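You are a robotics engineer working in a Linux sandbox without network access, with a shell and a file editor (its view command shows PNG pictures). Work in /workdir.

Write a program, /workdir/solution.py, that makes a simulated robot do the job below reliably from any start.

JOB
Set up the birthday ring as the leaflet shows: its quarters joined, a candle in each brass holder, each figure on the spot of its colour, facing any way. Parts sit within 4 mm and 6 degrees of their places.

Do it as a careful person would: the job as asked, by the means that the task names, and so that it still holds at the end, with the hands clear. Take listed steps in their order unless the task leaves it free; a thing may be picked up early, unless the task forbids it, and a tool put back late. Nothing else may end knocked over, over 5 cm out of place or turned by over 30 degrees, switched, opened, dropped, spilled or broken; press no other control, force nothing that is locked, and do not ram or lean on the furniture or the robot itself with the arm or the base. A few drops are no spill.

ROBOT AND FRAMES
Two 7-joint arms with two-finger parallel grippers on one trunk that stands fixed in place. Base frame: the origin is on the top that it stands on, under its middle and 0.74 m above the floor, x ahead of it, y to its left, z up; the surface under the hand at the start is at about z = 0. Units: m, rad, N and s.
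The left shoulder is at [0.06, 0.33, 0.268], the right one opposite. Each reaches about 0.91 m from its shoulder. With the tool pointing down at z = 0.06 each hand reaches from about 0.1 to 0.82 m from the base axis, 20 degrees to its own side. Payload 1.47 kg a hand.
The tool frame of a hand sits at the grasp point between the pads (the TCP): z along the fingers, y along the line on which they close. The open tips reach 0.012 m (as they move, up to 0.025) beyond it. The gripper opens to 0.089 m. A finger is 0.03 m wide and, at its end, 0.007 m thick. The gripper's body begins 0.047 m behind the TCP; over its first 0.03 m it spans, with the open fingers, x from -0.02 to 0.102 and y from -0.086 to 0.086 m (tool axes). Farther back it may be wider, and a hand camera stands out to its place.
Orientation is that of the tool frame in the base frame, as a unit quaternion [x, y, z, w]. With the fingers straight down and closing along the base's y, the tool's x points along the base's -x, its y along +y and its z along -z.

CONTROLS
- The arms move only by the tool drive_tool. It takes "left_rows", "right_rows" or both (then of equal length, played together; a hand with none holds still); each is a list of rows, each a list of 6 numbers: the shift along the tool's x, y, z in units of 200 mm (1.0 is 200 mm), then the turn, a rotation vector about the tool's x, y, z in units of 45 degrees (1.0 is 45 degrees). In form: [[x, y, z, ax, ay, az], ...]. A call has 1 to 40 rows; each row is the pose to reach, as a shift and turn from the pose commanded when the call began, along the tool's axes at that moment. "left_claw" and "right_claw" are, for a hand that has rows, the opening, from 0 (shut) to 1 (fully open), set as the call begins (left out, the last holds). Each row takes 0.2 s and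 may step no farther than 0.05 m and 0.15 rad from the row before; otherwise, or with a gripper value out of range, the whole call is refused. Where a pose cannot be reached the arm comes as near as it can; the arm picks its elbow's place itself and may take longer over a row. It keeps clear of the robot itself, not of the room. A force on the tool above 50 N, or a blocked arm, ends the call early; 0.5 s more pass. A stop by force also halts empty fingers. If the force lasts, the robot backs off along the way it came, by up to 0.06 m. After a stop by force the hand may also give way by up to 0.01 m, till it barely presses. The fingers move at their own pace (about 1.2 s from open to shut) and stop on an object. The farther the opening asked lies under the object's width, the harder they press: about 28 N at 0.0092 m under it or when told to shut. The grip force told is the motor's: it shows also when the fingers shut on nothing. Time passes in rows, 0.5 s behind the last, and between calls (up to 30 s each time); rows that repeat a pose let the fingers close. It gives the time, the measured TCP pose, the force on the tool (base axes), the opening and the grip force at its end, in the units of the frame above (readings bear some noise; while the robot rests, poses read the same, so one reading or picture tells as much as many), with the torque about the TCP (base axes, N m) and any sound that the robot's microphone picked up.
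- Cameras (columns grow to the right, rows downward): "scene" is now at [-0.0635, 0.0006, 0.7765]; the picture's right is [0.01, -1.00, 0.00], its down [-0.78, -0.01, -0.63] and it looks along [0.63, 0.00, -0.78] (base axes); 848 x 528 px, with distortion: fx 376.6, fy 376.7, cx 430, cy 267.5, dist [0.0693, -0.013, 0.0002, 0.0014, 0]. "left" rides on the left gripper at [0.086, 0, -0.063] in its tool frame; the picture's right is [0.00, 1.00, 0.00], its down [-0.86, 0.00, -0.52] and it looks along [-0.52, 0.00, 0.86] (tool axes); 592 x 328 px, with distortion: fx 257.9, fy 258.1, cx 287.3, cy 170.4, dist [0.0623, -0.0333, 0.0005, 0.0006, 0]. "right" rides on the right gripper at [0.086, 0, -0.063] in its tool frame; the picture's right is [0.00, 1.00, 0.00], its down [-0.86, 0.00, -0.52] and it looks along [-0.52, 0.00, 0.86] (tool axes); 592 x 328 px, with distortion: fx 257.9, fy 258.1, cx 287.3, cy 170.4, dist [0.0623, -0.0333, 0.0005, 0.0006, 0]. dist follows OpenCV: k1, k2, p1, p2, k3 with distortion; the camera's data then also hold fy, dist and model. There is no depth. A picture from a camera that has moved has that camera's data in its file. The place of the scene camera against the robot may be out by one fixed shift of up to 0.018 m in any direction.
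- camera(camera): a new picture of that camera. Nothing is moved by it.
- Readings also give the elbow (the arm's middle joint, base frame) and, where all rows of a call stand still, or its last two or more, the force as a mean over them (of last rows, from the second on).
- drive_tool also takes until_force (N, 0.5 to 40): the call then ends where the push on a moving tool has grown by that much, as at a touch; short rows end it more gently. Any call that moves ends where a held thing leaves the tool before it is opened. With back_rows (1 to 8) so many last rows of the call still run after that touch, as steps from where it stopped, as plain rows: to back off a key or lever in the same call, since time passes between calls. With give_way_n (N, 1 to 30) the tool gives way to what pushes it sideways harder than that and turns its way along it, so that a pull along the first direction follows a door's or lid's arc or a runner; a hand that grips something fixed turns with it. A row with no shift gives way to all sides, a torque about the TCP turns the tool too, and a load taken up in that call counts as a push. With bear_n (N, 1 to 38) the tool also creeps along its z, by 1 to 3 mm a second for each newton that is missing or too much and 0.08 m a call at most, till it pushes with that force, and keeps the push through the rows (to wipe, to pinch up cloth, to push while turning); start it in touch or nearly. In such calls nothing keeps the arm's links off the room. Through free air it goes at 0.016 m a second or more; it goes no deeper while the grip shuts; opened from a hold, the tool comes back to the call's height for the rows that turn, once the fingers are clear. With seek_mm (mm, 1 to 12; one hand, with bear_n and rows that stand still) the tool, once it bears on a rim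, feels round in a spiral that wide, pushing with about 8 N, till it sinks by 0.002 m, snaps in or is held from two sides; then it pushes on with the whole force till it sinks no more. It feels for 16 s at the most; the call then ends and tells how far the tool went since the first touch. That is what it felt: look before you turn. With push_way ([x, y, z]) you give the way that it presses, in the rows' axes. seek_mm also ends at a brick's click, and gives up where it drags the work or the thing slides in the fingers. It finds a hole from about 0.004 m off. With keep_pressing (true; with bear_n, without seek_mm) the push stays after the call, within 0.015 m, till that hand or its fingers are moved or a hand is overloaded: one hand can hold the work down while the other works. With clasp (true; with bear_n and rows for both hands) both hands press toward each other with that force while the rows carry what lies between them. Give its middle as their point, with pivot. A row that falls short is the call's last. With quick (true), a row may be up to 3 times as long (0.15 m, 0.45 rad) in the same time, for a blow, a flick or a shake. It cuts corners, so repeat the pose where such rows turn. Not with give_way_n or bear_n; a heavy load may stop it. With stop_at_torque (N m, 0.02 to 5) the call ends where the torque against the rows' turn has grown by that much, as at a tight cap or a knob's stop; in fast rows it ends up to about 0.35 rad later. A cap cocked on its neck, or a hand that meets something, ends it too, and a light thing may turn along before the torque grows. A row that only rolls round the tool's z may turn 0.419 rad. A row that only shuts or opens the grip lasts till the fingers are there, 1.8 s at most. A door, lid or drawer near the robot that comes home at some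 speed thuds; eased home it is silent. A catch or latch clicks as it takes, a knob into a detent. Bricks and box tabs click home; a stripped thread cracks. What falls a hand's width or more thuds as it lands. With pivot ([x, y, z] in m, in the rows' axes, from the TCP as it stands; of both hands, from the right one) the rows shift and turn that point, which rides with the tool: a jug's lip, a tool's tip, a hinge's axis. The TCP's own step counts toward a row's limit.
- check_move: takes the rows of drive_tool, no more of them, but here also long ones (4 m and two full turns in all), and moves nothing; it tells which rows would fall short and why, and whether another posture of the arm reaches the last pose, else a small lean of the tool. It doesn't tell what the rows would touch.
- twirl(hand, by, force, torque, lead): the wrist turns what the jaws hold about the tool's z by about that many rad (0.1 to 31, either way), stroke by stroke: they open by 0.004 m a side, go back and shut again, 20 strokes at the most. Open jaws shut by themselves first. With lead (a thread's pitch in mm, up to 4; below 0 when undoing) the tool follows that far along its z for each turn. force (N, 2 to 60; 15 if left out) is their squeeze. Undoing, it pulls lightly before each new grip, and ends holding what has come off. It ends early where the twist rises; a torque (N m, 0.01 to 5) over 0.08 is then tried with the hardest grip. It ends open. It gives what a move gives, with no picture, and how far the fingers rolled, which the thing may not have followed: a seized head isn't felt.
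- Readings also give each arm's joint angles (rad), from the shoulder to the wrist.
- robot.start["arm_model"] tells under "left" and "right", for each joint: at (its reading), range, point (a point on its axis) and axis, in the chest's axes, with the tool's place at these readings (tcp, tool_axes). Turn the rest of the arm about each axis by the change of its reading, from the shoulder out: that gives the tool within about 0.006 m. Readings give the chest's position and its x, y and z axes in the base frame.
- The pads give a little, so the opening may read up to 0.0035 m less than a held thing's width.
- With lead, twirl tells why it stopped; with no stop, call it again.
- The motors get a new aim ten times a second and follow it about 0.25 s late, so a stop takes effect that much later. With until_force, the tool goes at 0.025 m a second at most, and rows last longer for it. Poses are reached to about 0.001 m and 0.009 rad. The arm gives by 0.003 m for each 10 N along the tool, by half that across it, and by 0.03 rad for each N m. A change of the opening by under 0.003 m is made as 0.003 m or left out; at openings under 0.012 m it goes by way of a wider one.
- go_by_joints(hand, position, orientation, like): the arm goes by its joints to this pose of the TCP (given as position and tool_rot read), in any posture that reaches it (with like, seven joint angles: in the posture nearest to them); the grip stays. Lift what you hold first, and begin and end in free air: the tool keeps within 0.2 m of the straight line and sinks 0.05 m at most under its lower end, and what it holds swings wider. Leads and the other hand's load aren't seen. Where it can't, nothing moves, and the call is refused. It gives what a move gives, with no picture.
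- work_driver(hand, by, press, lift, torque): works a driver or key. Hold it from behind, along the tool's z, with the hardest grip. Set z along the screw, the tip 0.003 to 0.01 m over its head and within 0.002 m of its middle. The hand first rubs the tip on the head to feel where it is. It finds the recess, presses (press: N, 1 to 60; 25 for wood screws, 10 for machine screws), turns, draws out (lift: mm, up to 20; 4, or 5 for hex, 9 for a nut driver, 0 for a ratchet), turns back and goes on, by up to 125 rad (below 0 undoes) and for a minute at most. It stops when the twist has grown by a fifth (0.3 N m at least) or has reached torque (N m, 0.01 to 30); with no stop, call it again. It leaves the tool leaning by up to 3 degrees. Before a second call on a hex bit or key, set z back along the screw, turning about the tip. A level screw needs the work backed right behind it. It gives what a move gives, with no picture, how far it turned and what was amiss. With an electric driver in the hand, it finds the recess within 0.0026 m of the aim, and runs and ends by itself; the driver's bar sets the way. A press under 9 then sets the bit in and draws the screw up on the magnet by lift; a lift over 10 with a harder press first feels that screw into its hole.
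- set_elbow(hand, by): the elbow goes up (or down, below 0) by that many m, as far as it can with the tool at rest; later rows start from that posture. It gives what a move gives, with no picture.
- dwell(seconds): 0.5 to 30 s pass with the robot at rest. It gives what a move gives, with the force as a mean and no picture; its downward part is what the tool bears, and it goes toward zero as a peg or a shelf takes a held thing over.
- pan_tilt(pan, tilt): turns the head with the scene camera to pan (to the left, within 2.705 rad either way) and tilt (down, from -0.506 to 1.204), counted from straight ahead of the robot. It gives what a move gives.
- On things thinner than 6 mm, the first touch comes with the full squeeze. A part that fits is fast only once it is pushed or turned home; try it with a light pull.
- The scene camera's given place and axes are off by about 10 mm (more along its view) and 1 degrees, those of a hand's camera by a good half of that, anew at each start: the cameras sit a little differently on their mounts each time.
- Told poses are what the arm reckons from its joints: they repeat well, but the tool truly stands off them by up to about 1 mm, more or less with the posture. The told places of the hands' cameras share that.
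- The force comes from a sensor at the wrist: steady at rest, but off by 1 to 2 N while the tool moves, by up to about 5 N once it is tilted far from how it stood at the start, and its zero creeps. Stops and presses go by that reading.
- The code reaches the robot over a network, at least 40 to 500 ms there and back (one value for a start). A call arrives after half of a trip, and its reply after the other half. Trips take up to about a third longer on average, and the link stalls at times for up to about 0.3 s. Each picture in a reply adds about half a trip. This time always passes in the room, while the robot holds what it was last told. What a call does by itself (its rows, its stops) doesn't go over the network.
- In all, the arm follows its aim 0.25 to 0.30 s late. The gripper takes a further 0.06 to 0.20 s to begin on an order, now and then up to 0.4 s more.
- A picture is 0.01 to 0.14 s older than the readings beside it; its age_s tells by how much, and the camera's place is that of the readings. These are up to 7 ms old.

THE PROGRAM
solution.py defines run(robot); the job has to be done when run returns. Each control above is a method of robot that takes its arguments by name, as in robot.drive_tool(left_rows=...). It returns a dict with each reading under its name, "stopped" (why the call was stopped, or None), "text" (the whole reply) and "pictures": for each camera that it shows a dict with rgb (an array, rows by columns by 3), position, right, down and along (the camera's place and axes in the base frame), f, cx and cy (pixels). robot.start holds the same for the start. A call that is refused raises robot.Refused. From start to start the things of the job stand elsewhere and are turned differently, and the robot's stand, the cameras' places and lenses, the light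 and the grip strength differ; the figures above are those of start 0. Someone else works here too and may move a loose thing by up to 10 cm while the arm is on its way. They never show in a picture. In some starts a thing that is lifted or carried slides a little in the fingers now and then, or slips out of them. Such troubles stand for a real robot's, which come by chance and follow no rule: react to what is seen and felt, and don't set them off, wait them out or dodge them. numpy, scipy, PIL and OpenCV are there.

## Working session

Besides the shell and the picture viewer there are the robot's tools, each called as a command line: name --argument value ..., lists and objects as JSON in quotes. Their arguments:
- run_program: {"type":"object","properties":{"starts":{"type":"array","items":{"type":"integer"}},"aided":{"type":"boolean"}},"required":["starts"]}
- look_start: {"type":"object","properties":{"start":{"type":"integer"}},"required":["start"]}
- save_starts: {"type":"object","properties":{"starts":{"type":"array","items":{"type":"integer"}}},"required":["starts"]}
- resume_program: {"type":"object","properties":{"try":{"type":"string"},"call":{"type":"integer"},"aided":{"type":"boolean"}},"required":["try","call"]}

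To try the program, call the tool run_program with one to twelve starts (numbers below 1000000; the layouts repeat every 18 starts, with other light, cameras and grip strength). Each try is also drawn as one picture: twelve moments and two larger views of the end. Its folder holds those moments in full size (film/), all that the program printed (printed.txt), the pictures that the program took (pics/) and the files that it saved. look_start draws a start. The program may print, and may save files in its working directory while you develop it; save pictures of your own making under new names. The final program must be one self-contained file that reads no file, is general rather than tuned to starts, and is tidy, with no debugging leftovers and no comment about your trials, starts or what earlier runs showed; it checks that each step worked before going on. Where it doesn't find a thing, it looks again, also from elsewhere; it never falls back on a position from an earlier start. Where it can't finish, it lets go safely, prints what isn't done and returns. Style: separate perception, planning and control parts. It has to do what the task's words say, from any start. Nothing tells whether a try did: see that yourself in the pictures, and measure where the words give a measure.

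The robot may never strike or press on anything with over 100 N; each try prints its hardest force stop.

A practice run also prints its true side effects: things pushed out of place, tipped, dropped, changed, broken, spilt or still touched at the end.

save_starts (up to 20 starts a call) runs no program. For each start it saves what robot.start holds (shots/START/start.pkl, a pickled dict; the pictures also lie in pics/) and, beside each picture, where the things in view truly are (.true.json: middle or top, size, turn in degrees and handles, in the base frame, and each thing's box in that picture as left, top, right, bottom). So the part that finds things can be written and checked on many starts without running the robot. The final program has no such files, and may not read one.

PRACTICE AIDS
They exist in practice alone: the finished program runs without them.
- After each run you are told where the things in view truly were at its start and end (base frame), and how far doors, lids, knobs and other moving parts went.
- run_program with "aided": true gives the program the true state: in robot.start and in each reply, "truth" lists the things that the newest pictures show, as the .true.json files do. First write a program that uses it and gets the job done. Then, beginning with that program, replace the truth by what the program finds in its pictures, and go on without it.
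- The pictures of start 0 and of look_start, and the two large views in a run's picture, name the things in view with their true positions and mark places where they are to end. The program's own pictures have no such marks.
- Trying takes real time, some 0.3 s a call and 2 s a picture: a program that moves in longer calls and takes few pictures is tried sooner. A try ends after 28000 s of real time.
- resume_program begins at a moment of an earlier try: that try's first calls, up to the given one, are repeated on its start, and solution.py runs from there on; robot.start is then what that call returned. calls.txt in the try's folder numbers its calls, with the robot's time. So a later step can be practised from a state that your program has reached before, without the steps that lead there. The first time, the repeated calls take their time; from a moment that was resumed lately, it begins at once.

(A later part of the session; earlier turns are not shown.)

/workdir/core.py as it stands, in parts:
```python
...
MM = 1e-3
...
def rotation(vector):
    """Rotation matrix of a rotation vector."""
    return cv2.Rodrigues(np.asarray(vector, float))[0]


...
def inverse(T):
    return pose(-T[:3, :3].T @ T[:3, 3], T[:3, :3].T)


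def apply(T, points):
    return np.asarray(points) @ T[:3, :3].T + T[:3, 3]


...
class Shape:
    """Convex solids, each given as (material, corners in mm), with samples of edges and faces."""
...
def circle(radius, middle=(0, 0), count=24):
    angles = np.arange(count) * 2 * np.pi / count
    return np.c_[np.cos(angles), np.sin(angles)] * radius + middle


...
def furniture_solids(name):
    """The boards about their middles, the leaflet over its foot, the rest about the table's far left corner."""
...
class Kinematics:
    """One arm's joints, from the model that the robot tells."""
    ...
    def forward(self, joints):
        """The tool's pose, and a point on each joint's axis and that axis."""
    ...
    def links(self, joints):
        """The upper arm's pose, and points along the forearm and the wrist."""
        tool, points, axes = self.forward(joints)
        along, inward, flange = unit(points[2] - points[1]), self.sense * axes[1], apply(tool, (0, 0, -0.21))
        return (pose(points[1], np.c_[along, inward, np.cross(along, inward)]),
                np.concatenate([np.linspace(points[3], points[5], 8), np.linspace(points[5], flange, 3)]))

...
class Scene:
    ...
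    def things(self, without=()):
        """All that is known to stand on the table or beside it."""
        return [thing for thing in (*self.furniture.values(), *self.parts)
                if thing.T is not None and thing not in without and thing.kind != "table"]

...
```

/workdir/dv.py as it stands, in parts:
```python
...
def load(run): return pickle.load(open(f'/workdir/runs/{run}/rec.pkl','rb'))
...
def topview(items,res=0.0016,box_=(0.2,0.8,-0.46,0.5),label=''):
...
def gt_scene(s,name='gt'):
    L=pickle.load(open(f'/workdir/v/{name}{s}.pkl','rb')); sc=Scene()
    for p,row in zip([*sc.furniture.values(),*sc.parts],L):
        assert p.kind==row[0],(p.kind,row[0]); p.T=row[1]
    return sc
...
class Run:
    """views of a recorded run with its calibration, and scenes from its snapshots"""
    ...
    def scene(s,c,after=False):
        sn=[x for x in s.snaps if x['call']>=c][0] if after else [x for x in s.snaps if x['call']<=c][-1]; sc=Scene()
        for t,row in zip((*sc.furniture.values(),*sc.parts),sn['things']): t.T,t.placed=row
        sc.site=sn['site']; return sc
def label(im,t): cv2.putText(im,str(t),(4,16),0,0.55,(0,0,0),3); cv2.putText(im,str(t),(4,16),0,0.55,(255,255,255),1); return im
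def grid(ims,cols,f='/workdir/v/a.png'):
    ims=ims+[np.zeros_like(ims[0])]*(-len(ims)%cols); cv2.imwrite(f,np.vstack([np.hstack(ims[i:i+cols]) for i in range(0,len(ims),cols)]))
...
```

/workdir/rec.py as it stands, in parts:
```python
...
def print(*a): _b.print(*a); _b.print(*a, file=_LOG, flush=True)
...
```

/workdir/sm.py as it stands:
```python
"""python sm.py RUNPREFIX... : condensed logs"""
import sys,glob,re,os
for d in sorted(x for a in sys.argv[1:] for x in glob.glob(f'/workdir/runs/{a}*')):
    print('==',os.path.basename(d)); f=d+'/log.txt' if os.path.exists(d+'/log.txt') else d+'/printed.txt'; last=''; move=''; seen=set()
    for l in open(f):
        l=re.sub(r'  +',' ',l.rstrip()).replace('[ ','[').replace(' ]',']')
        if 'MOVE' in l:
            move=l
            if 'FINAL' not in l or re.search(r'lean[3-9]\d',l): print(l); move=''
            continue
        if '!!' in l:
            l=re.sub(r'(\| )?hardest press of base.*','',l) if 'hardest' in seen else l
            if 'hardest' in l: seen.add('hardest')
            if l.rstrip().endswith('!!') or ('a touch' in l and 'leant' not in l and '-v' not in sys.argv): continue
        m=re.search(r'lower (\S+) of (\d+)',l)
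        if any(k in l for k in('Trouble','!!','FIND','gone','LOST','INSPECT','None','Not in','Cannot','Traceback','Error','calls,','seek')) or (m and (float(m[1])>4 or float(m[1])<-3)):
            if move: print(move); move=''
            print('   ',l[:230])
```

View /workdir/v/a.png

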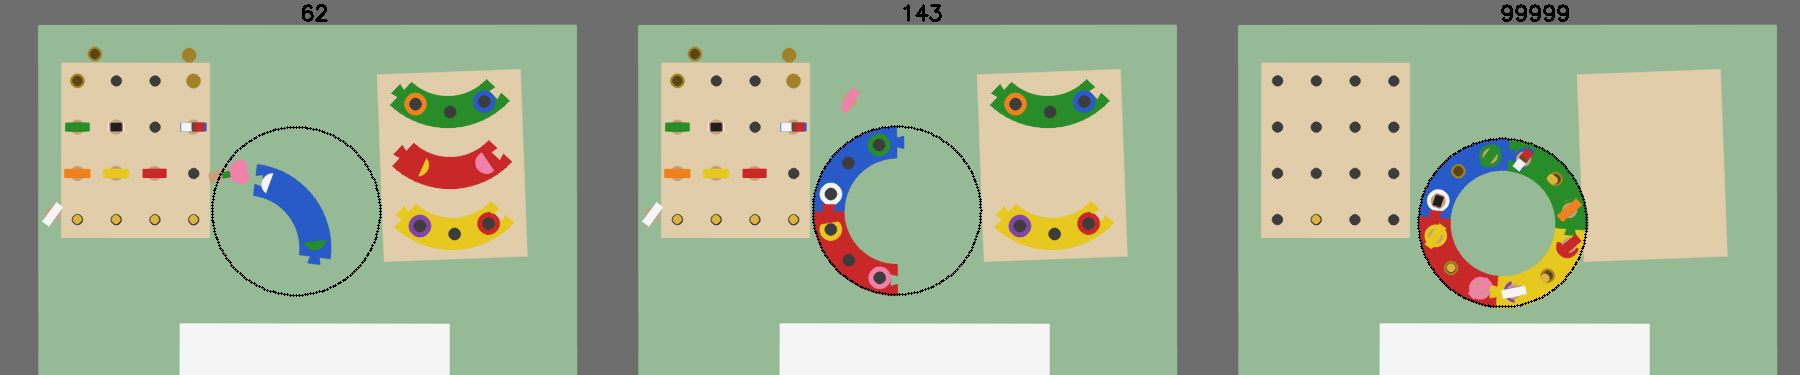

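```bash
cd /workdir && sed -n 1,75p runs/022_start62/log.txt | cut -c1-200
```

```text
[2]     sweep l 1/2 4.9s [ 0.22 -0.38 -0.02  2.15 -0.01  1.37  0.2 ] (-0.1 -0.4 -0.3)(0.1 0.1 -0.1) 
[4]     sweep l 1/1 1.9s [-0.18 -0.31 -0.    2.1  -0.    1.36 -0.18] (-0.2 0.6 -0.4)(0.0 0.1 0.0) 
[7]     sweep r 1/2 12.6s [ 0.55  0.34 -0.04  1.46  0.02  1.35  0.5 ] (0.3 0.3 -0.3)(0.2 0.1 -0.2) 
[9]     sweep r 1/1 2.3s [ 0.69  0.35  0.03  1.89 -0.01  0.9   0.73] (0.3 0.5 0.0)(0.0 0.0 -0.1) 
[11]     sweep r 1/1 3.0s [ 0.94  0.46 -0.02  1.67 -0.34  1.17  2.13] (-0.0 0.2 -0.2)(0.1 -0.0 0.1) 
[13]     sweep r 1/1 1.7s [ 0.72  0.34 -0.    1.88  0.    0.93  2.46] (0.1 -0.1 -0.0)(0.0 0.2 0.0) 
[16]     sweep r 1/2 5.3s [ 0.44  0.23  0.04  2.01  0.48  0.9  -0.16] (-0.3 -0.2 0.4)(-0.2 -0.2 -0.1) 
[19]     sweep r 1/2 3.0s [ 0.8   0.59  0.03  1.4  -0.16  1.38 -0.53] (-0.4 -0.0 -0.3)(0.2 0.0 0.2) 
[21]     sweep r 1/1 2.4s [ 0.66  0.31  0.06  1.86 -0.03  0.97 -1.44] (-0.2 0.1 0.5)(-0.1 -0.2 -0.0) 
[23]     sweep r 1/1 2.8s [ 0.41  0.36  0.01  1.68 -0.01  1.1  -1.15] (-0.3 1.6 0.4)(-0.1 -0.1 0.2) 
[25]     sweep r 1/1 3.9s [ 0.44  0.74 -0.    1.1   0.    1.31  0.43] (-0.4 0.3 -0.2)(-0.1 0.1 0.2) 
[27]     sweep r 1/1 1.8s [ 0.1   0.56 -0.    1.38  0.    1.2   0.09] (0.1 -2.1 0.1)(0.0 0.0 -0.1) 
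[29]     sweep r 1/1 3.0s [ 0.05  0.13 -0.05  1.99  0.01  1.01  1.56] (-0.3 0.0 -0.1)(0.2 -0.2 -0.2) 
[31]     sweep r 1/1 3.3s [-0.07 -0.1  -0.13  1.94 -0.01  1.3  -0.2 ] (-0.2 -0.4 -0.3)(0.2 0.3 0.3) 
[34]     sweep l 1/2 42.7s [ 0.46  0.29  0.01  1.58 -0.01  1.28  0.47] (-0.2 0.7 -0.5)(0.3 0.2 0.0) 
[36]     sweep l 1/1 2.8s [ 0.62  0.22  0.01  2.08 -0.    0.84  0.63] (0.7 0.2 -0.0)(0.1 0.0 0.0) 
[38]     sweep l 1/1 3.0s [ 0.87  0.28 -0.02  1.93 -0.37  1.07  2.1 ] (1.1 0.3 0.3)(-0.1 0.0 -0.2) 
[40]     sweep l 1/1 1.7s [ 0.63  0.2  -0.01  2.08  0.    0.86  2.37] (0.9 0.1 -0.2)(-0.2 -0.0 0.1) 
[43]     sweep l 1/2 5.4s [ 0.35  0.14  0.02  2.13  0.48  0.92 -0.28] (0.4 -0.4 0.2)(0.2 -0.0 0.1) 
[45]     sweep l 1/1 2.0s [ 0.72  0.4   0.03  1.68 -0.18  1.26 -0.57] (0.5 0.1 -0.2)(-0.2 -0.1 0.2) 
[47]     sweep l 1/1 2.5s [ 0.55  0.17  0.08  2.05 -0.01  0.92 -1.55] (0.4 0.4 0.2)(-0.1 -0.1 -0.1) 
[49]     sweep l 1/1 2.8s [ 0.42 -0.02 -0.06  2.18  0.    0.98 -1.21] (0.1 -0.9 0.4)(-0.1 -0.1 -0.1) 
[51]     sweep l 1/1 2.9s [ 0.26  0.47  0.01  1.52 -0.    1.14 -1.3 ] (-0.7 0.2 0.4)(-0.1 -0.1 -0.1) 
[53]     sweep l 1/1 3.2s [ 0.36  0.73 -0.    1.1   0.    1.31  0.35] (-0.1 -0.5 0.0)(0.0 0.1 -0.1) 
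[55]     sweep l 1/1 2.5s [0.05 0.55 0.   1.4  0.   1.19 0.05] (-0.0 -0.8 0.2)(0.0 0.1 -0.2) 
[57]     sweep l 1/1 3.8s [-0.04  0.46  0.    1.5  -0.    1.17  1.54] (-0.0 0.3 0.6)(0.0 0.0 -0.2) 
[59]     sweep l 1/1 2.1s [-0.04 -0.07 -0.01  2.21  0.    1.    1.52] (-0.8 0.4 -0.3)(-0.0 -0.2 -0.2) 
[61]     sweep l 1/1 2.8s [ 0.01 -0.04  0.1   2.21  0.    0.97  2.73] (0.4 -0.5 -0.1)(0.3 -0.1 -0.0) 
[62] FIND 17 views 89s 
[62] MOVE heart l c9.9 (g2.9 p0.1 r0.1) w38 [0.524 0.127 0.027] az-79 lean4 -> [0.632 0.08  0.028] az180 lean5 tilt95 t=87
[64]     sweep l 1/2 36.5s [ 0.4   0.23 -0.    2.09  0.08  0.79 -1.03] (-0.2 -0.2 0.0)(0.1 0.2 0.2) 
[66]     refit heart (-0.2 0.2 0.4)(5.1 1.3 -0.0) 0.85
[68]     refit heart (0.3 -1.0 0.0)(-0.8 -0.7 0.1) 0.78
[72]     held (0.0 0.4 -0.0)(0.2 0.9 0.7) 0.71
[75]     sweep l 1/2 3.9s [ 0.38  0.69  0.04  1.35  0.01  1.18 -2.74] (0.4 -0.7 0.3)(0.2 -0.1 0.2) 
[77]     held (-0.2 -0.1 -0.1)(0.4 0.9 0.0) 0.71
[79]     lower -1.1 of 0 gap 0.0381 off (-1.4 0.4)
[82]     refit heart (-0.0 -1.2 0.3)(0.7 -2.9 -0.2) 0.80
[82] MOVE heart l c6.7 (g2.9 p0.1 r0.0) w38 [0.613 0.079 0.029] az-0 lean48 -> [0.629 0.081 0.056] az-120 lean50 tilt0 t=157
[85]     sweep l 1/3 9.7s [ 1.24  0.56 -0.94  2.03 -1.64 -0.05  2.22] (0.3 -0.5 0.4)(-0.0 0.0 0.0) 
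[86]     refit heart (0.2 0.2 0.4)(1.0 0.7 -0.2) 0.84
[88]     refit heart (0.5 -0.1 0.8)(1.1 1.1 0.3) 0.80
[92]     held (0.9 0.4 0.0)(0.2 0.1 -0.8) 0.69
[95]     sweep l 1/2 5.2s [ 0.74  0.7  -0.06  1.44 -0.86  1.31 -1.04] (0.0 0.2 0.3)(-0.2 0.1 -0.1) 
[97]     held (-1.2 -0.7 -0.8)(2.7 -0.5 -1.7) 0.64
[99]     lower 0.2 of 0 gap 0.0381 off (-1.2 -0.3)
[102]     refit heart (-0.6 -0.2 0.4)(-0.2 -0.2 1.4) 0.80
[102] MOVE blue l c0.6 (g0.0 p0.0 r0.0) w50 [0.471 0.02  0.027] az38 lean0 -> [0.539 0.103 0.027] az135 lean0 FINAL t=200
[104]     sweep l 1/2 5.5s [ 0.67  0.26 -0.02  2.04  0.01  0.83  1.3 ] (-0.1 0.2 -0.2)(-0.2 -0.1 0.1) 
[106]     refit blue (-0.0 0.0 -0.3)(0.4 0.2 0.0) 0.96
[108]     refit blue (0.0 -0.1 0.3)(-0.1 0.1 -0.0) 0.96
[112]     held (-0.1 0.5 0.4)(-0.5 0.2 -0.0) 0.90
[114]     sweep l 1/1 2.7s [ 0.46  0.32 -0.02  1.95  0.01  0.87  2.79] (0.5 0.5 -0.1)(-0.2 0.2 -0.0) 
[116]     held (0.2 0.2 3.5)(-0.4 0.5 0.0) 0.86
[118]     lower 0.8 of 0 gap 0.0512 off (-0.6 1.0)
[121]     refit blue (-0.7 -1.3 -0.4)(-0.5 0.2 0.1) 0.96
[121]     misfit (1.3 -0.5 0.2)
[121] MOVE red r c1.8 (g0.0 p0.2 r0.6) w50 [ 0.524 -0.223  0.035] az92 lean1 -> [0.385 0.102 0.026] az45 lean0 FINAL t=237
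[123]     sweep l 1/2 5.8s [-0.17 -0.32 -0.01  2.11  0.    1.35 -0.19] (-0.5 -0.1 0.6)(-0.1 -0.3 -0.2) 
[124]     sweep r 1/1 199.9s [ 0.24  0.14 -0.01  2.17 -0.    0.83 -1.38] (-0.3 -0.3 -0.2)(-0.2 0.1 0.0) 
[126]     refit red (-0.4 0.9 0.4)(0.3 0.6 -0.1) 0.95
[128]     refit red (0.4 0.0 -0.0)(-0.1 -0.0 0.1) 0.95
[132]     held (-0.3 0.3 0.6)(-0.0 -0.3 -0.4) 0.91
[135]     sweep r 1/2 3.8s [ 0.9   0.35  0.03  1.91 -0.01  0.88  0.15] (-0.7 -0.1 -0.6)(0.1 -0.1 -0.0) 
[136]     refit blue (-0.5 0.5 1.0)(-0.0 0.0 0.2) 0.77
[138]     held (0.2 0.0 6.7)(0.5 -0.3 0.0) 0.92
[138]     refit blue unseen
[140]     lower -0.1 of 20 gap 0.0512 off (0.1 -0.2)
[143]     refit blue (0.1 -0.2 -0.0)(0.1 -0.1 0.2) 0.88
[143]     refit red (0.2 0.1 0.4)(0.4 -0.2 -0.3) 0.95
[143]     misfit (0.7 0.7 0.2)
[143] MOVE green r c0.5 (g0.0 p0.2 r0.0) w50 [ 0.622 -0.22   0.035] az-88 lean0 -> [ 0.541 -0.052  0.027] az46 lean0 FINAL t=281
[145]     sweep r 1/2 4.3s [ 0.2   0.44 -0.    1.74  0.    0.96  1.72] (0.3 -0.7 -0.4)(0.0 0.1 0.2) 
[146]     refit green (-0.3 -0.2 0.0)(-0.4 0.1 -0.0) 0.93
[148]     refit green (-0.0 0.2 0.0)(-0.0 -0.0 -0.1) 0.91
```

```bash
cd /workdir && cat sub.py && cat t_plan.py t_planall.sh t_all.sh && cat t23.py && grep -h "ring" runs/022*/log.txt runs/019*/log.txt runs/016*/log.txt | cut -c1-140
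```

```text
def sub(f,a,b):
    f='/workdir/src/'+f if '/' not in f and f[1]=='_' else f
    s=open(f).read(); assert s.count(a)==1,(f,s.count(a),a); open(f,'w').write(s.replace(a,b))
def cut(f,start,end,new):
    f='/workdir/src/'+f; s=open(f).read(); a=s.index(start); b=s.index(end,a) if end else len(s); open(f,'w').write(s[:a]+new+s[b:])
from dv import *
class FakeArm:
    def __init__(s,side,st):
        s.side=side; s.kinematics=Kinematics(st['arm_model'][side],st['chest position']); s.parked=True
        s.aim=PARKING[side]
def desc(m):
    def d(T): az,le=azimuth_and_lean(T); return f'{T[:3,3].round(3)} az{az/DEG:.0f} lean{np.linalg.norm(le)/DEG:.0f}'
    return f'{m.part.kind:10s} {m.arm.side[0]} c{m.cost:.1f} (g{m.grasp.cost:.1f} p{m.pick.cost:.1f} r{m.release.cost:.1f}) w{m.grasp.width*1000:.0f} {d(m.pick.way[0])} -> {d(m.release.way[0])} {"FINAL" if m.seat.final else "tilt%.0f"%(tilt_of(m.seat.T)/DEG)+"H"*bool(m.seat.depth)} {[b.kind for b in m.blockers] or ""}'+''.join(f' {n}-roll{x.posture[2]:.2f}' for n,x in (('pick',m.pick),('put',m.release)) if abs(x.posture[2])>0.5)
def fake_job(s,sc=None):
    st=pickle.load(open(f'shots/{s}/start.pkl','rb')); J=Job.__new__(Job); J.scene=sc or gt_scene(s); J.arms=[FakeArm(h,st) for h in('left','right')]
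    J.planner=Planner(J.scene,J.arms); J.tries=dict.fromkeys(J.scene.parts,0); J.redone=dict.fromkeys(J.scene.parts,0); J.find_lost=lambda:None; J.missing=set()
    return J
ROUTES=[]
def step(J,verbose=False,say=print):
    sc=J.scene; t=time.time(); m=J.choose_move()
    if not m: return None
    a=m.arm; J.tries[m.part]+=1
    A=Surroundings(sc); r0=True
    for b in J.arms:
        if b is not a and not b.parked: r0=find_route(A,b.kinematics,b.joints,A.posture(b.kinematics,PARKING[b.side]),[(b.hand,np.eye(4))])
    if a.parked: a.joints=A.posture(a.kinematics,PARKING[a.side]); a.hand=m.grasp.hand
    t1=time.time(); r1=find_route(A,a.kinematics,a.joints,m.pick.posture,[(a.hand,np.eye(4))])
    r2=find_route(Surroundings(sc,[m.part]),a.kinematics,m.pick.posture,m.release.posture,[(m.grasp.hand,np.eye(4)),(m.part.shape,inverse(m.grasp.T))])
    a.joints,a.hand=m.release.posture,m.grasp.hand; ROUTES.extend([r1 and len(r1),r2 and len(r2)])
    if verbose or m.cost>5.5 or not (r0 and r1 and r2) or time.time()-t>8: say('  ',desc(m),r0 and '',r1 and len(r1),r2 and len(r2),f'{t1-t:.1f}+{time.time()-t1:.1f}s')
    m.part.T=m.release.way[0]@inverse(m.grasp.T)
    for b in J.arms:
        b.parked=b is not a
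        if b.parked: b.aim=PARKING[b.side]
    a.aim=m.release.way[-1] if a.kinematics.posture(m.release.way[-1]) is not None else a.aim
    J.take_stock()
    return m
def simulate(s,verbose=False):
    J=fake_job(s); t0=time.time(); J.take_stock(); P=J.planner; print('== start',s,'site',P.site[:2,3],round(yaw_of(P.site)/DEG)); n=0
    while n<45 and step(J,verbose): n+=1
    print('   moves',n,'STUCK '*any(not p.placed for p in J.scene.parts),[p.kind for p in J.scene.parts if not p.placed] or '',f'{time.time()-t0:.0f}s',{k:ROUTES.count(k) for k in set(ROUTES)},ROUTES.clear() or '',flush=True)
    return J
if __name__=='__main__':
    for s in map(int,[a for a in sys.argv[1:] if a!='v']): simulate(s,'v' in sys.argv)
export OMP_NUM_THREADS=1 OPENBLAS_NUM_THREADS=1
(python t_plan.py 0 1 2 3 4 5 6 7 8 >v/o1.txt 2>&1 & python t_plan.py 9 10 11 12 13 14 15 16 17 > v/o2.txt 2>&1; wait); cat v/o1.txt v/o2.txt | sed 's/  */ /g; s/\[ /[/g; s/ \]/]/g; s/0\././g'
export OMP_NUM_THREADS=1 OPENBLAS_NUM_THREADS=1
(python t_find.py 0 1 2 3 4 5 6 7 8 >v/o1.txt & python t_find.py 9 10 11 12 13 14 15 16 17 > v/o2.txt; wait); cat v/o1.txt v/o2.txt | awk '/table/{printf "%s %s ",$1,$3; for(i=8;i<=NF;i++){split($i,a,":"); if(a[2]!=""&&a[2]<0.74) printf "%s ",$i}; next} {print}'
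from dv import *
import re
for run in sorted([f[5:-8] for f in glob.glob('runs/*/rec.pkl') if f[5:8]>=(sys.argv[1] if len(sys.argv)>1 else '011')]):
    s=int(run.split('start')[1]); log=load(run); st=log[0][2]
    try: L=Run(run).scene(60).furniture['leaflet']
    except Exception: L=gt_scene(s%18).furniture['leaflet']
    G=gt_scene(s%18).furniture['leaflet']
    K={h:Kinematics(st['arm_model'][h],st['chest position']) for h in('left','right')}; P=apply(L.T,L.shape.probes); P=P[P[:,2]>0.2]; prev=st; free=[]
    print(run,'leaflet',L.T[:2,3].round(3),round(yaw_of(L.T)/DEG,1),'vs',((L.T-G.T)[:2,3]*1000).round())
    for i,(n,kw,r) in enumerate(log):
        if n in('camera','start') or isinstance(r,str): continue
        for h,k in K.items():
            a,j=np.array(prev[h+'_joint angles']),np.array(r[h+'_joint angles'])
            if np.abs(a-j).max()<0.003: continue
            def g(j):
                e=apply(inverse(k.links(j)[0]),P); d=upper_arm_shape().solid_distances(e).min(1); return d.min()*1000,e[d.argmin()]*1000
            m=re.search(h+r' upper arm leant on something, up to (\d+)',r['text'])
            d,e=min((g(a+(j-a)*t) for t in ((np.linspace(0,1,6) if n=='go_by_joints' else (0,1)) if m else (1,))),key=lambda x:x[0])
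            if m: print('   ',i,h[0],n[:5],m[1],'N gap',round(d,1),e.round(),j[:4].round(2))
            elif d<12: free.append((round(d,1),i,h[0],tuple(e.round().astype(int).tolist())))
        prev=r
    if free: print('    free',len(free),sorted(free)[:3])
[643]     ring blue(0.8 0.5 0.4) red(0.5 0.6 0.3) gree(1.2 -0.5 0.2) yell(1.2 0.5 0.2) star(0.5 1.8 0.4) boat(0.1 1.7 0.4) tree(0.3 1.7 0.4)
[461]     ring blue(0.7 -0.3 0.4) red(0.7 0.3 0.6) gree(0.5 0.3 0.1) yell(0.6 -0.0 0.2) star(0.4 1.7 0.5) boat(0.6 1.6 0.5) tree(0.4 1.8 0.4
The birthday ring is set up.
[589]     ring blue(0.6 0.1 0.4) red(0.6 -0.1 0.2)
[975]     ring blue(1.9 0.2 0.3) red(0.8 -0.1 0.3) gree(1.9 -0.2 4.8) yell(0.8 1.5 3.1) star(0.7 1.8 0.5) boat(1.0 1.3 4.4) tree(0.3 1.3 0.3
The birthday ring is set up.
[471]     ring blue(0.6 -0.1 0.5) red(0.8 0.1 0.3) gree(0.6 0.6 0.4) yell(0.8 0.4 0.1) star(0.4 1.5 0.2) boat(0.4 1.5 0.3) tree(0.4 1.8 0.1)
The birthday ring is set up.
[459]     ring blue(0.7 0.0 0.7) red(0.6 0.1 0.3) gree(0.7 0.0 0.2) yell(0.5 -0.0 0.1) star(0.3 2.0 0.1) boat(0.2 1.9 0.4) tree(0.5 1.7 0.3)
The birthday ring is set up.
[470]     ring blue(0.6 -0.0 0.5) red(0.6 0.0 0.2) gree(1.0 0.3 0.6) yell(1.0 0.1 0.2) star(0.3 1.7 0.1) boat(0.2 1.6 0.2) tree(1.1 1.8 0.4)
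The birthday ring is set up.
[574]     ring blue(1.5 0.2 0.4) red(1.5 0.2 0.2) gree(0.5 0.2 0.3) yell(1.4 0.3 0.2) star(0.2 1.5 0.3) boat(0.6 1.8 0.2) tree(0.4 1.5 0.4) 
The birthday ring is set up.
[526]     ring blue(1.4 -0.1 0.6) red(1.4 0.1 0.3) gree(0.6 0.3 0.3) yell(1.0 0.3 0.2) star(0.1 1.7 0.2) boat(0.6 1.4 0.6) tree(0.7 1.5 0.1)
The birthday ring is set up.
[1052]     ring 
[1298]     ring 
```

```bash
cd /workdir && python sm.py 022_start52 | head -40; python - <<'E'
from dv import *
ims=[]
for s in range(18):
    sc=gt_scene(s)
    ims.append(topview([(t.shape,t.T) for t in [sc.furniture['table']]+sc.things() if t.kind!='counter'],res=0.0025,label=str(s)))
grid(ims,5)
E
```

```text
== 022_start52
    [63] FIND 17 views 67s
[63] MOVE holder l c6.5 (g1.2 p0.4 r0.1) w21 [0.636 0.444 0.036] az-86 lean22 -> [0.593 0.094 0.035] az-178 lean20 tilt77 t=124
    [75] !! heard: thud | stopped in row 2 (left hand): the held thing left the tool; the commanded pose is now the measured one
    Trouble: the holder slipped out of the fingers.
    [76] !! heard: thud
    [86] FIND 4 views 2s holder:0.18
    [118] FIND 14 views 5s holder:0.22
    [127] FIND 4 views 2s holder:0.23
    [159] FIND 14 views 5s holder:0.28
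[159] MOVE house l c9.9 (g2.3 p0.1 r0.0) w37 [0.687 0.096 0.029] az-70 lean4 -> [0.632 0.072 0.029] az-135 lean5 tilt95 t=331
[179] MOVE house l c6.4 (g2.4 p0.2 r0.0) w37 [0.627 0.069 0.027] az43 lean48 -> [0.63 0.083 0.046] az-120 lean50 tilt0 t=379
[277] MOVE holder l c2.5 (g0.6 p0.0 r0.8) w21 [0.725 0.22 0.041] az-5 lean1 -> [0.493 -0.115 0.048] az-45 lean0 FINAL t=588
    [282] !! the left upper arm leant on something, up to 23 N
    Trouble: the left hand was stopped on its way.
    [283] !! the left upper arm leant on something, up to 23 N
    [283] sweep l 1/1 3.3s [-0.08 0.92 0.48 1.08 -0.4 1.32 1.25] (-16.6 -10.4 -38.0)(-0.9 5.2 -60.1) !! joints off 0.85
    [292] FIND 3 views 1s holder:0.37
[311] MOVE holder l c1.7 (g0.6 p0.7 r0.1) w21 [0.718 0.283 0.043] az-9 lean8 -> [0.382 -0.001 0.05] az-15 lean10 FINAL t=657
    [322] sweep l 1/2 3.9s [0.59 -0.01 0.23 2.35 -0.15 0.65 0.68] (1.6 0.2 0.5)(-0.1 -0.1 0.2) !! joints off 0.19
[402] MOVE lighthouse l c3.1 (g0.0 p1.2 r0.0) w12 [0.572 0.411 0.054] az-24 lean31 -> [0.586 0.06 0.061] az46 lean30 FINAL t=861
[509] MOVE candle l c0.0 (g0.0 p0.0 r0.0) w12 [0.449 0.192 0.072] az-13 lean0 -> [0.376 0.001 0.089] az-45 lean0 FINAL t=1103
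    [520] sweep l 1/1 2.4s [0.56 0. 0.24 2.17 -0. 0.97 0.02] (0.6 0.8 -0.2)(0.1 -0.0 0.0) !! joints off 0.24
[527] MOVE candle l c0.0 (g0.0 p0.0 r0.0) w12 [0.449 0.316 0.072] az-4 lean0 -> [0.597 0.001 0.089] az-29 lean0 FINAL t=1145
    [545] INSPECT
    [559] FIND 5 views 2s holder:0.38
    [570] FIND 4 views 2s holder:0.11
    [602] FIND 14 views 5s holder:0.54
    [611] FIND 4 views 2s holder:0.11
    [643] FIND 14 views 5s holder:0.56@[0.403 0.05 0.004]/107
    Not in place: holder, candle.
    645 calls, 214 pictures, 1853s real, cpu 118s
```

View /workdir/v/a.png

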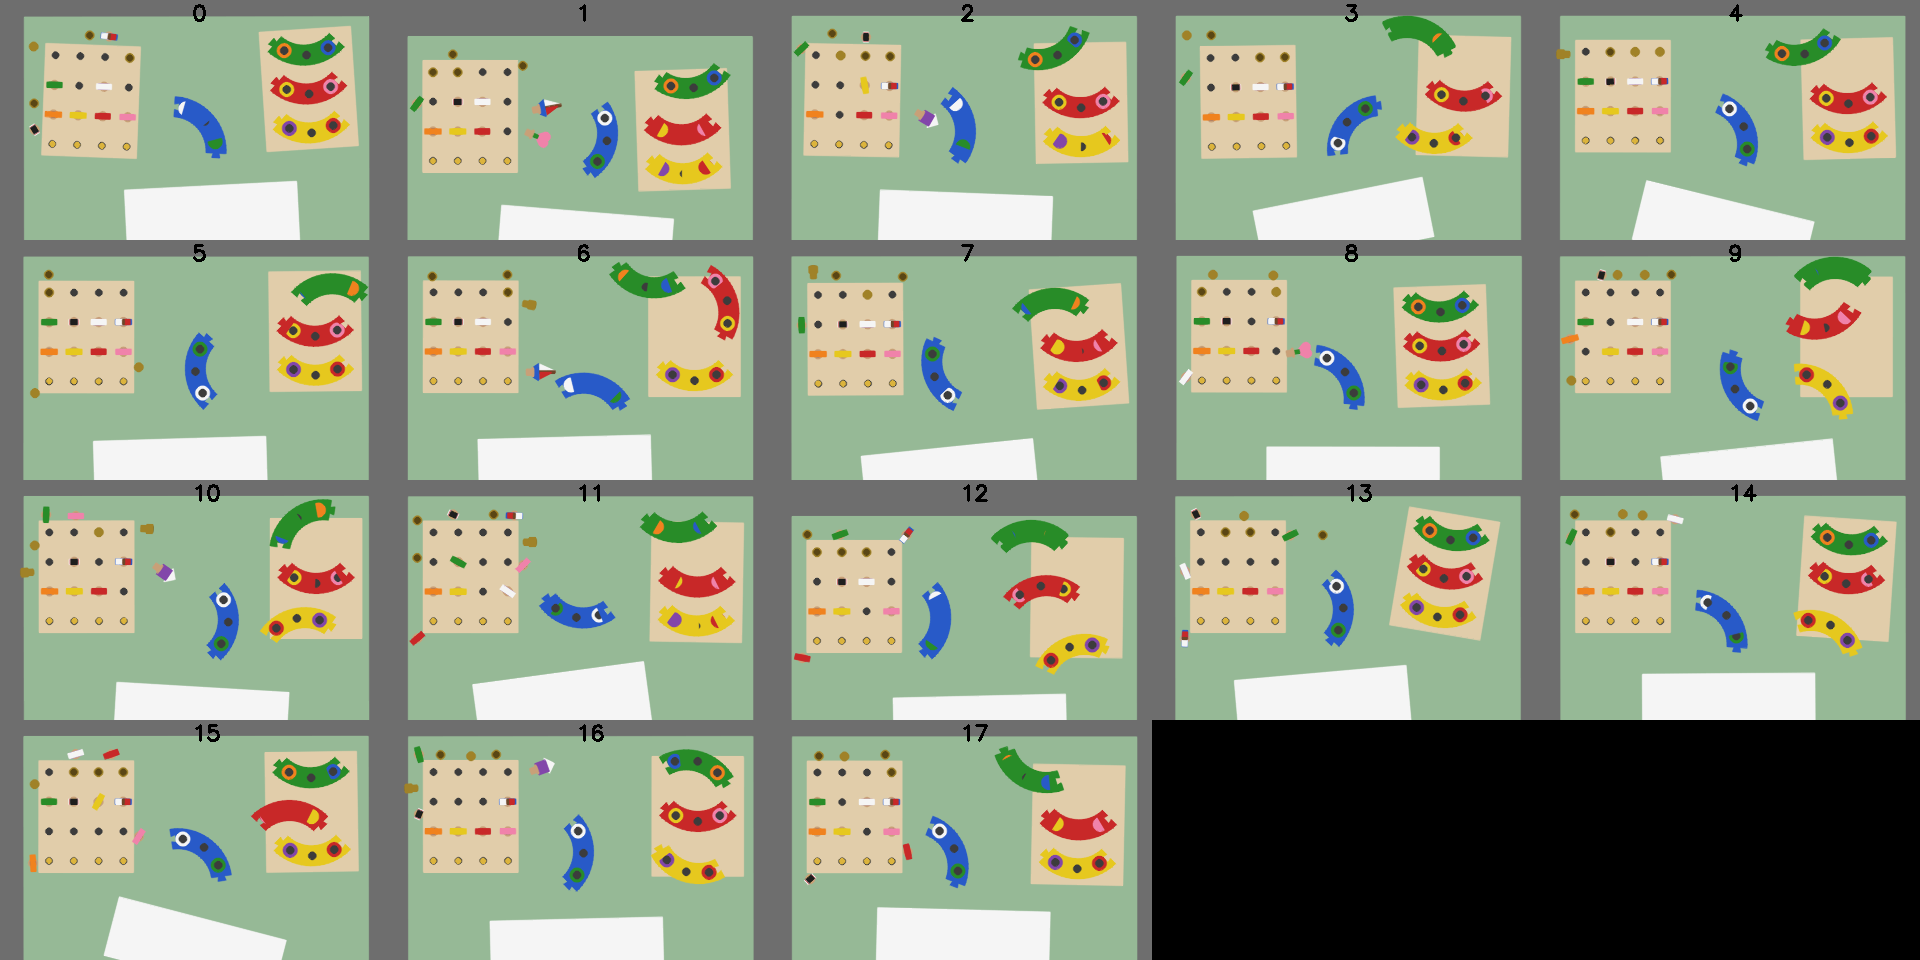

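```bash
cd /workdir && python t23.py 011 2>&1 | cut -c1-190
```

```text
011_start14 leaflet [0.316 0.02 ] 0.4 vs [-0. -0.]
011_start17 leaflet [0.326 0.011] -1.5 vs [-0.  0.]
012_start12 leaflet [ 0.261 -0.027] 1.3 vs [0. 0.]
    64 r drive 26 N gap -1.0 [ 71.  54. -48.] [0.43 0.95 0.02 0.84]
    65 r drive 25 N gap -1.0 [ 71.  54. -48.] [0.4  0.04 0.04 2.24]
    83 r drive 23 N gap -2.7 [ 64.  65. -44.] [ 0.3   0.95 -0.08  0.84]
    84 r drive 24 N gap -2.7 [ 64.  65. -44.] [ 0.35  0.03 -0.08  2.24]
    96 r drive 13 N gap -3.3 [ 54.  76. -39.] [ 0.14  0.92 -0.12  0.91]
    97 r drive 12 N gap -3.3 [ 54.  76. -39.] [ 0.27  0.04 -0.19  2.24]
    free 15 [(np.float64(0.0), 95, 'r', (53, 75, -42)), (np.float64(1.3), 82, 'r', (62, 64, -47)), (np.float64(3.2), 94, 'r', (51, 75, -45))]
012_start13 leaflet [0.318 0.081] 5.0 vs [0. 0.]
    free 10 [(np.float64(5.6), 108, 'l', (76, 36, 58)), (np.float64(6.1), 24, 'l', (80, -21, 60)), (np.float64(6.4), 87, 'l', (80, 22, 60))]
012_start7 leaflet [0.282 0.054] 5.8 vs [0. 0.]
    57 l drive 12 N gap -0.5 [69. 39. 48.] [0.55 0.94 0.12 0.86]
    58 l drive 12 N gap -0.5 [69. 39. 48.] [0.44 0.03 0.17 2.24]
    84 l drive 18 N gap -1.3 [64. 50. 45.] [0.42 0.93 0.03 0.87]
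    85 l drive 19 N gap -1.3 [64. 50. 45.] [0.39 0.03 0.05 2.24]
    108 l drive 10 N gap -2.8 [57. 61. 41.] [ 0.27  0.92 -0.01  0.89]
    109 l drive 10 N gap -2.8 [57. 61. 41.] [ 0.27  0.03 -0.01  2.24]
    131 l drive 10 N gap -2.4 [48. 70. 38.] [ 0.14  0.87 -0.1   0.98]
    132 l drive 15 N gap -2.4 [48. 70. 38.] [ 0.2   0.03 -0.11  2.24]
    free 21 [(np.float64(0.3), 30, 'l', (73, 26, 51)), (np.float64(0.5), 130, 'l', (47, 69, 40)), (np.float64(0.6), 107, 'l', (55, 61, 44))]
012_start9 leaflet [ 0.281 -0.025] 6.0 vs [0. 0.]
    free 5 [(np.float64(5.5), 74, 'r', (79, 84, -59)), (np.float64(7.1), 51, 'r', (94, 38, -66)), (np.float64(7.1), 64, 'r', (87, 54, -64))]
013_start19 leaflet [ 0.27  -0.009] -4.8 vs [-1. -1.]
    free 5 [(np.float64(9.5), 63, 'l', (106, 45, 74)), (np.float64(9.9), 115, 'l', (110, 30, 76)), (np.float64(9.9), 116, 'l', (110, 30, 76))]
013_start22 leaflet [0.297 0.017] -13.8 vs [0. 1.]
013_start23 leaflet [0.304 0.052] 1.6 vs [0. 0.]
    141 l drive 7 N gap 3.8 [73. 64. 54.] [ 0.04  0.91 -0.17  1.24]
    142 l drive 8 N gap 3.8 [73. 64. 54.] [ 0.03  0.81 -0.18  1.14]
    free 3 [(np.float64(2.3), 156, 'l', (68, 77, 50)), (np.float64(2.8), 155, 'l', (67, 77, 51)), (np.float64(10.4), 159, 'l', (62, 87, 57))]
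013_start24 leaflet [0.309 0.05 ] 1.4 vs [ 1. -1.]
    free 6 [(np.float64(0.9), 89, 'l', (96, 25, 60)), (np.float64(1.0), 90, 'l', (96, 25, 61)), (np.float64(1.8), 88, 'l', (96, 25, 61))]
013_start28 leaflet [ 0.281 -0.006] -3.5 vs [-1.  1.]
    63 r drive 52 N gap -2.0 [ 98.  67. -58.] [ 0.58  1.02 -0.19  1.18]
    64 r drive 14 N gap -2.0 [ 98.  67. -58.] [ 0.59  0.94 -0.21  1.17]
    79 r drive 8 N gap -0.6 [ 73. 106. -30.] [0.18 1.16 0.51 1.18]
    80 r drive 7 N gap -0.6 [ 73. 106. -30.] [0.15 0.96 0.51 1.28]
    122 r drive 8 N gap -1.5 [ 91.  78. -56.] [ 0.48  1.   -0.13  1.23]
    123 r drive 9 N gap -1.5 [ 91.  78. -56.] [ 0.48  1.   -0.13  1.23]
    124 r drive 13 N gap -2.5 [ 91.  79. -55.] [ 0.48  1.01 -0.13  1.22]
    125 r drive 7 N gap -2.5 [ 91.  79. -55.] [ 0.48  1.   -0.13  1.23]
    126 r drive 8 N gap -1.8 [ 91.  79. -55.] [ 0.48  0.84 -0.14  1.26]
    240 l drive 7 N gap -2.5 [111.  59.  63.] [0.49 1.04 0.08 1.68]
    free 12 [(np.float64(-2.2), 241, 'l', (111, 59, 63)), (np.float64(-1.8), 239, 'l', (110, 59, 63)), (np.float64(0.5), 94, 'r', (72, 108, -28))]
013_start31 leaflet [0.318 0.081] 5.0 vs [-0.  0.]
    free 6 [(np.float64(8.8), 287, 'l', (70, 47, 58)), (np.float64(9.6), 286, 'l', (69, 47, 59)), (np.float64(10.4), 221, 'l', (80, -3, 64))]
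014_start25 leaflet [0.282 0.052] 5.7 vs [ 0. -1.]
    free 23 [(np.float64(6.7), 62, 'l', (44, 70, 46)), (np.float64(6.7), 63, 'l', (44, 70, 46)), (np.float64(6.8), 250, 'l', (74, 12, 58))]
014_start27 leaflet [ 0.281 -0.025] 5.9 vs [0. 0.]
    free 2 [(np.float64(10.6), 167, 'r', (93, 33, -70)), (np.float64(11.4), 166, 'r', (93, 33, -70))]
014_start30 leaflet [ 0.259 -0.029] 1.3 vs [-2. -1.]
    free 2 [(np.float64(4.9), 97, 'r', (59, 61, -50)), (np.float64(5.4), 96, 'r', (59, 61, -50))]
014_start34 leaflet [0.304 0.019] 1.3 vs [ 1. -2.]
    free 5 [(np.float64(5.4), 137, 'l', (89, 78, 62)), (np.float64(7.8), 95, 'l', (92, 70, 66)), (np.float64(8.6), 94, 'l', (92, 70, 67))]
014_start40 leaflet [0.297 0.015] -13.9 vs [-0. -0.]
    free 3 [(np.float64(6.0), 80, 'l', (130, 86, 79)), (np.float64(6.3), 79, 'l', (129, 87, 79)), (np.float64(6.9), 78, 'l', (128, 88, 80))]
014_start46 leaflet [ 0.282 -0.006] -3.7 vs [-0.  0.]
    62 r go_by 5 N gap 6.2 [ 83.  83. -61.] [-0.03  1.03  0.75  1.31]
    64 r drive 9 N gap 6.6 [ 65. 114. -26.] [0.08 1.23 0.72 1.17]
    free 8 [(np.float64(7.2), 106, 'r', (83, 83, -62)), (np.float64(7.3), 80, 'r', (64, 114, -25)), (np.float64(7.4), 79, 'r', (63, 114, -26))]
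016_start38 leaflet [0.318 0.005] -2.2 vs [0. 0.]
016_start52 leaflet [0.303 0.02 ] 1.4 vs [0. 0.]
    286 l go_by 15 N gap 14.4 [ 44. 121.  26.] [-0.33  1.    0.91  1.15]
    287 l go_by 13 N gap 14.4 [ 44. 121.  26.] [-0.34  0.9   0.91  1.15]
    346 l go_by 19 N gap 15.1 [ 42. 122.  25.] [-0.35  0.99  0.92  1.18]
    347 l go_by 18 N gap 15.1 [ 42. 122.  25.] [-0.09  0.81  0.46  1.27]
    374 l drive 7 N gap 15.3 [ 42. 122.  25.] [-0.36  1.03  0.84  1.31]
    375 l drive 7 N gap 15.6 [ 42. 122.  26.] [-0.35  0.97  0.9   1.2 ]
019_start54 leaflet [ 0.336 -0.025] 2.9 vs [0. 0.]
019_start915 leaflet [ 0.304 -0.006] -14.6 vs [0. 0.]
022_start52 leaflet [0.303 0.02 ] 1.4 vs [0. 0.]
    282 l go_by 23 N gap 12.9 [ 48. 120.  27.] [-0.3   1.02  0.92  1.05]
    283 l go_by 23 N gap 12.9 [ 64. 105.  47.] [-0.08  0.92  0.48  1.08]
    free 2 [(np.float64(10.4), 168, 'l', (92, 65, 69)), (np.float64(11.2), 167, 'l', (91, 65, 69))]
022_start57 leaflet [0.315 0.037] 11.3 vs [0. 0.]
022_start62 leaflet [ 0.283 -0.002] -0.1 vs [0. 0.]
022_start65 leaflet [0.318 0.066] 7.7 vs [0. 0.]
    free 7 [(np.float64(5.7), 263, 'l', (74, 53, 57)), (np.float64(5.7), 264, 'l', (74, 53, 57)), (np.float64(6.4), 262, 'l', (74, 53, 57))]
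022_start68 leaflet [0.317 0.02 ] 0.4 vs [0. 0.]
022_start69 leaflet [ 0.304 -0.006] -14.6 vs [0. 0.]
```

```bash
cd /workdir && cat > t34.py <<'E'
from dv import *
import re
rows=[]
for run in sorted([f[5:-8] for f in glob.glob('runs/*/rec.pkl') if f[5:8]>='011']):
    s=int(run.split('start')[1]); log=load(run)
    if log[0] is None: continue
    st=log[0][2]
    L=gt_scene(s%18).furniture['leaflet']
    try: L=Run(run).scene(70).furniture['leaflet']
    except Exception: pass
    K={h:Kinematics(st['arm_model'][h],st['chest position']) for h in('left','right')}
    sh=Shape(furniture_solids('leaflet'),3*MM); P=apply(L.T,np.concatenate([sh.corners,sh.edge_points])); P=P[P[:,2]>0.18]; prev=st
    for i,(n,kw,r) in enumerate(log):
        if n in('camera','start') or isinstance(r,str): continue
        for h,k in K.items():
            a,j=np.array(prev[h+'_joint angles']),np.array(r[h+'_joint angles'])
            if np.abs(a-j).max()<0.003: continue
            m=re.search(h+r' upper arm leant on something, up to (\d+)',r['text'])
            for t in ((1,) if not m else (0,1)):
                e=apply(inverse(k.links(a+(j-a)*t)[0]),P)*1000; e=e[np.linalg.norm(e,axis=1)<220]
                if len(e): rows.append((run,i,h,int(m[1]) if m else 0,t,e,j))
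        prev=r
pickle.dump(rows,open('v/arm_rows.pkl','wb'))
import matplotlib
E
python t34.py 2>&1 | tail -1; cat > t35.py <<'E'
from dv import *
rows=pickle.load(open('v/arm_rows.pkl','rb'))
# picture: radius about the shoulder's axis against y, for free poses (grey) and contacts (red)
im=np.full((700,1000,3),255,np.uint8)
def px(e): return np.c_[(e[:,1]+20)*4,700-np.hypot(e[:,0],e[:,2])*5].astype(int)
for run,i,h,F,t,e,j in rows:
    if not F:
        for u in px(e): cv2.circle(im,tuple(u),1,(150,150,150),-1)
for run,i,h,F,t,e,j in rows:
    if F and t==1 and abs(j[2])>0.45:
        for u in px(e): cv2.circle(im,tuple(u),1,(0,0,255),-1)
        r=np.hypot(e[:,0],e[:,2]); print(run,i,F,e[r.argmin()].round(),r.min().round(),j[:3].round(2))
for y in range(0,220,20): cv2.putText(im,str(y),((y+20)*4,690),0,0.5,(0,0,0),1)
for r in range(20,140,10): cv2.putText(im,str(r),(0,700-r*5),0,0.5,(0,0,0),1)
cv2.imwrite('v/a.png',im)
E
python t35.py
```

```text
ModuleNotFoundError: No module named 'matplotlib'
013_start28 79 8 [ 72. 106. -31.] 79.0 [0.18 1.16 0.51]
013_start28 80 7 [ 62. 109. -43.] 75.0 [0.15 0.96 0.51]
014_start46 62 5 [ 47. 120. -28.] 55.0 [-0.03  1.03  0.75]
014_start46 64 9 [ 64. 114. -22.] 67.0 [0.08 1.23 0.72]
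016_start52 286 15 [ 18. 217.   9.] 20.0 [-0.33  1.    0.91]
016_start52 287 13 [ 17. 217.  11.] 20.0 [-0.34  0.9   0.91]
016_start52 346 19 [ 15. 218.   8.] 17.0 [-0.35  0.99  0.92]
016_start52 347 18 [ 53. 206.  48.] 72.0 [-0.09  0.81  0.46]
016_start52 374 7 [ 12. 218.   5.] 13.0 [-0.36  1.03  0.84]
016_start52 375 7 [ 15. 218.   8.] 17.0 [-0.35  0.97  0.9 ]
022_start52 282 23 [ 25. 217.  13.] 28.0 [-0.3   1.02  0.92]
022_start52 283 23 [ 60. 206.  43.] 74.0 [-0.08  0.92  0.48]
```

View /workdir/v/a.png

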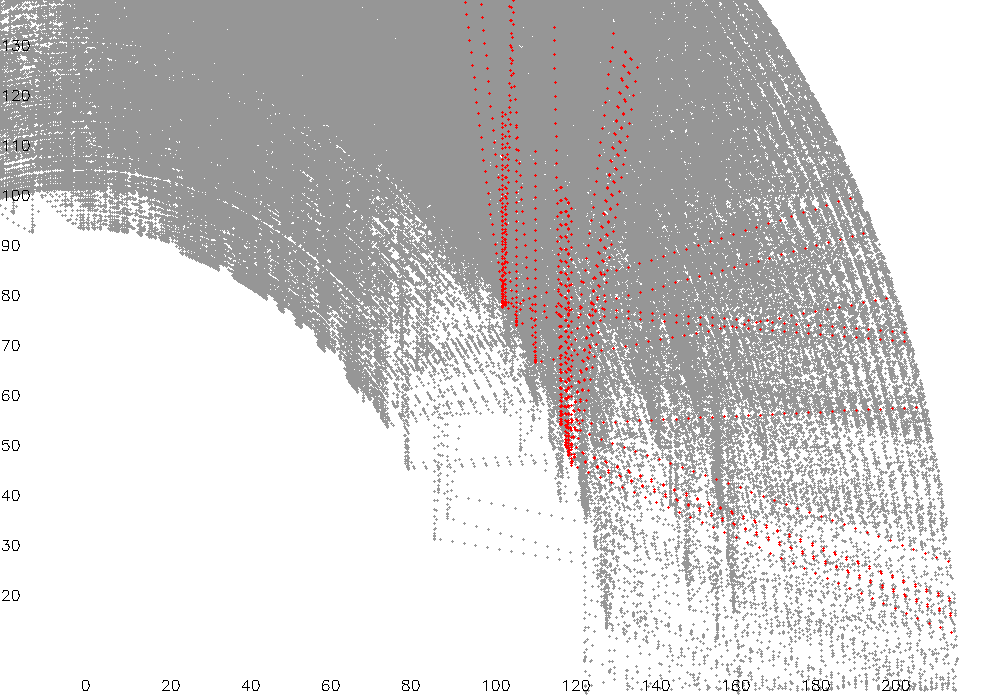

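```bash
cd /workdir && cat > t35.py <<'E'
from dv import *
rows=pickle.load(open('v/arm_rows.pkl','rb'))
st=pickle.load(open('shots/0/start.pkl','rb'))
K={h:Kinematics(st['arm_model'][h],st['chest position']) for h in('left','right')}
for h,k in K.items():
    j=np.array([0,0.5,0,1.5,0,1,0.]); T,p,a=k.forward(j); U=k.links(j)[0]
    print(h,k.sense,(apply(inverse(U),p)*1000).round(),(a@U[:3,:3]).round(2),sep='\n')
def local(h,e,j,share):
    k=K[h]; T,p,a=k.forward(j); U=k.links(j)[0]; ax=a[2]@U[:3,:3]; p2=apply(inverse(U),p[2])*1000
    e=(e-p2)@rotation(ax*j[2]*share)+p2
    return e*(1,1,1 if h=='left' else -1)
ims=[]
for share in (0,1):
  for lo,hi in ((10,40),(40,70),(70,100),(100,140),(140,200)):
    im=np.full((380,380,3),255,np.uint8)
    for red in (0,1):
      for run,i,h,F,t,e,j in rows:
        if bool(F)!=bool(red) or (F and t==0): continue
        e=local(h,e,j,share); e=e[(e[:,0]>lo)&(e[:,0]<hi)]
        for u in np.c_[190+e[:,1]*1.2,190-e[:,2]*1.2].astype(int): cv2.circle(im,tuple(u),0 if not red else 1,(150,150,150) if not red else (0,0,255) if abs(j[2])>0.6 else (255,0,0),-1)
    cv2.drawMarker(im,(190,190),(0,0,0)); cv2.circle(im,(190,190),120,(0,160,0),1); ims.append(label(im,f'{share} x{lo}-{hi}'))
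grid(ims,5)
E
python t35.py
```

```text
left
-1.0
[[  0.   0.   0.]
 [  0.   0.   0.]
 [293.  -0.   0.]
 [293.   0.  52.]
 [395.  -0. 389.]
 [395.  -0. 389.]
 [362.   0. 507.]]
[[-0.88  0.    0.48]
 [ 0.   -1.   -0.  ]
 [-1.   -0.    0.  ]
 [ 0.   -1.    0.  ]
 [-0.07 -0.   -1.  ]
 [ 0.   -1.    0.  ]
 [ 0.8   0.   -0.6 ]]
right
1.0
[[   0.    0.   -0.]
 [   0.    0.    0.]
 [ 293.    0.    0.]
 [ 293.   -0.  -53.]
 [ 395.    0. -389.]
 [ 395.    0. -389.]
 [ 362.   -0. -508.]]
[[ 0.88  0.    0.48]
 [ 0.    1.   -0.  ]
 [ 1.    0.   -0.  ]
 [ 0.    1.   -0.  ]
 [ 0.07 -0.   -1.  ]
 [ 0.    1.   -0.  ]
 [-0.8   0.   -0.6 ]]
```

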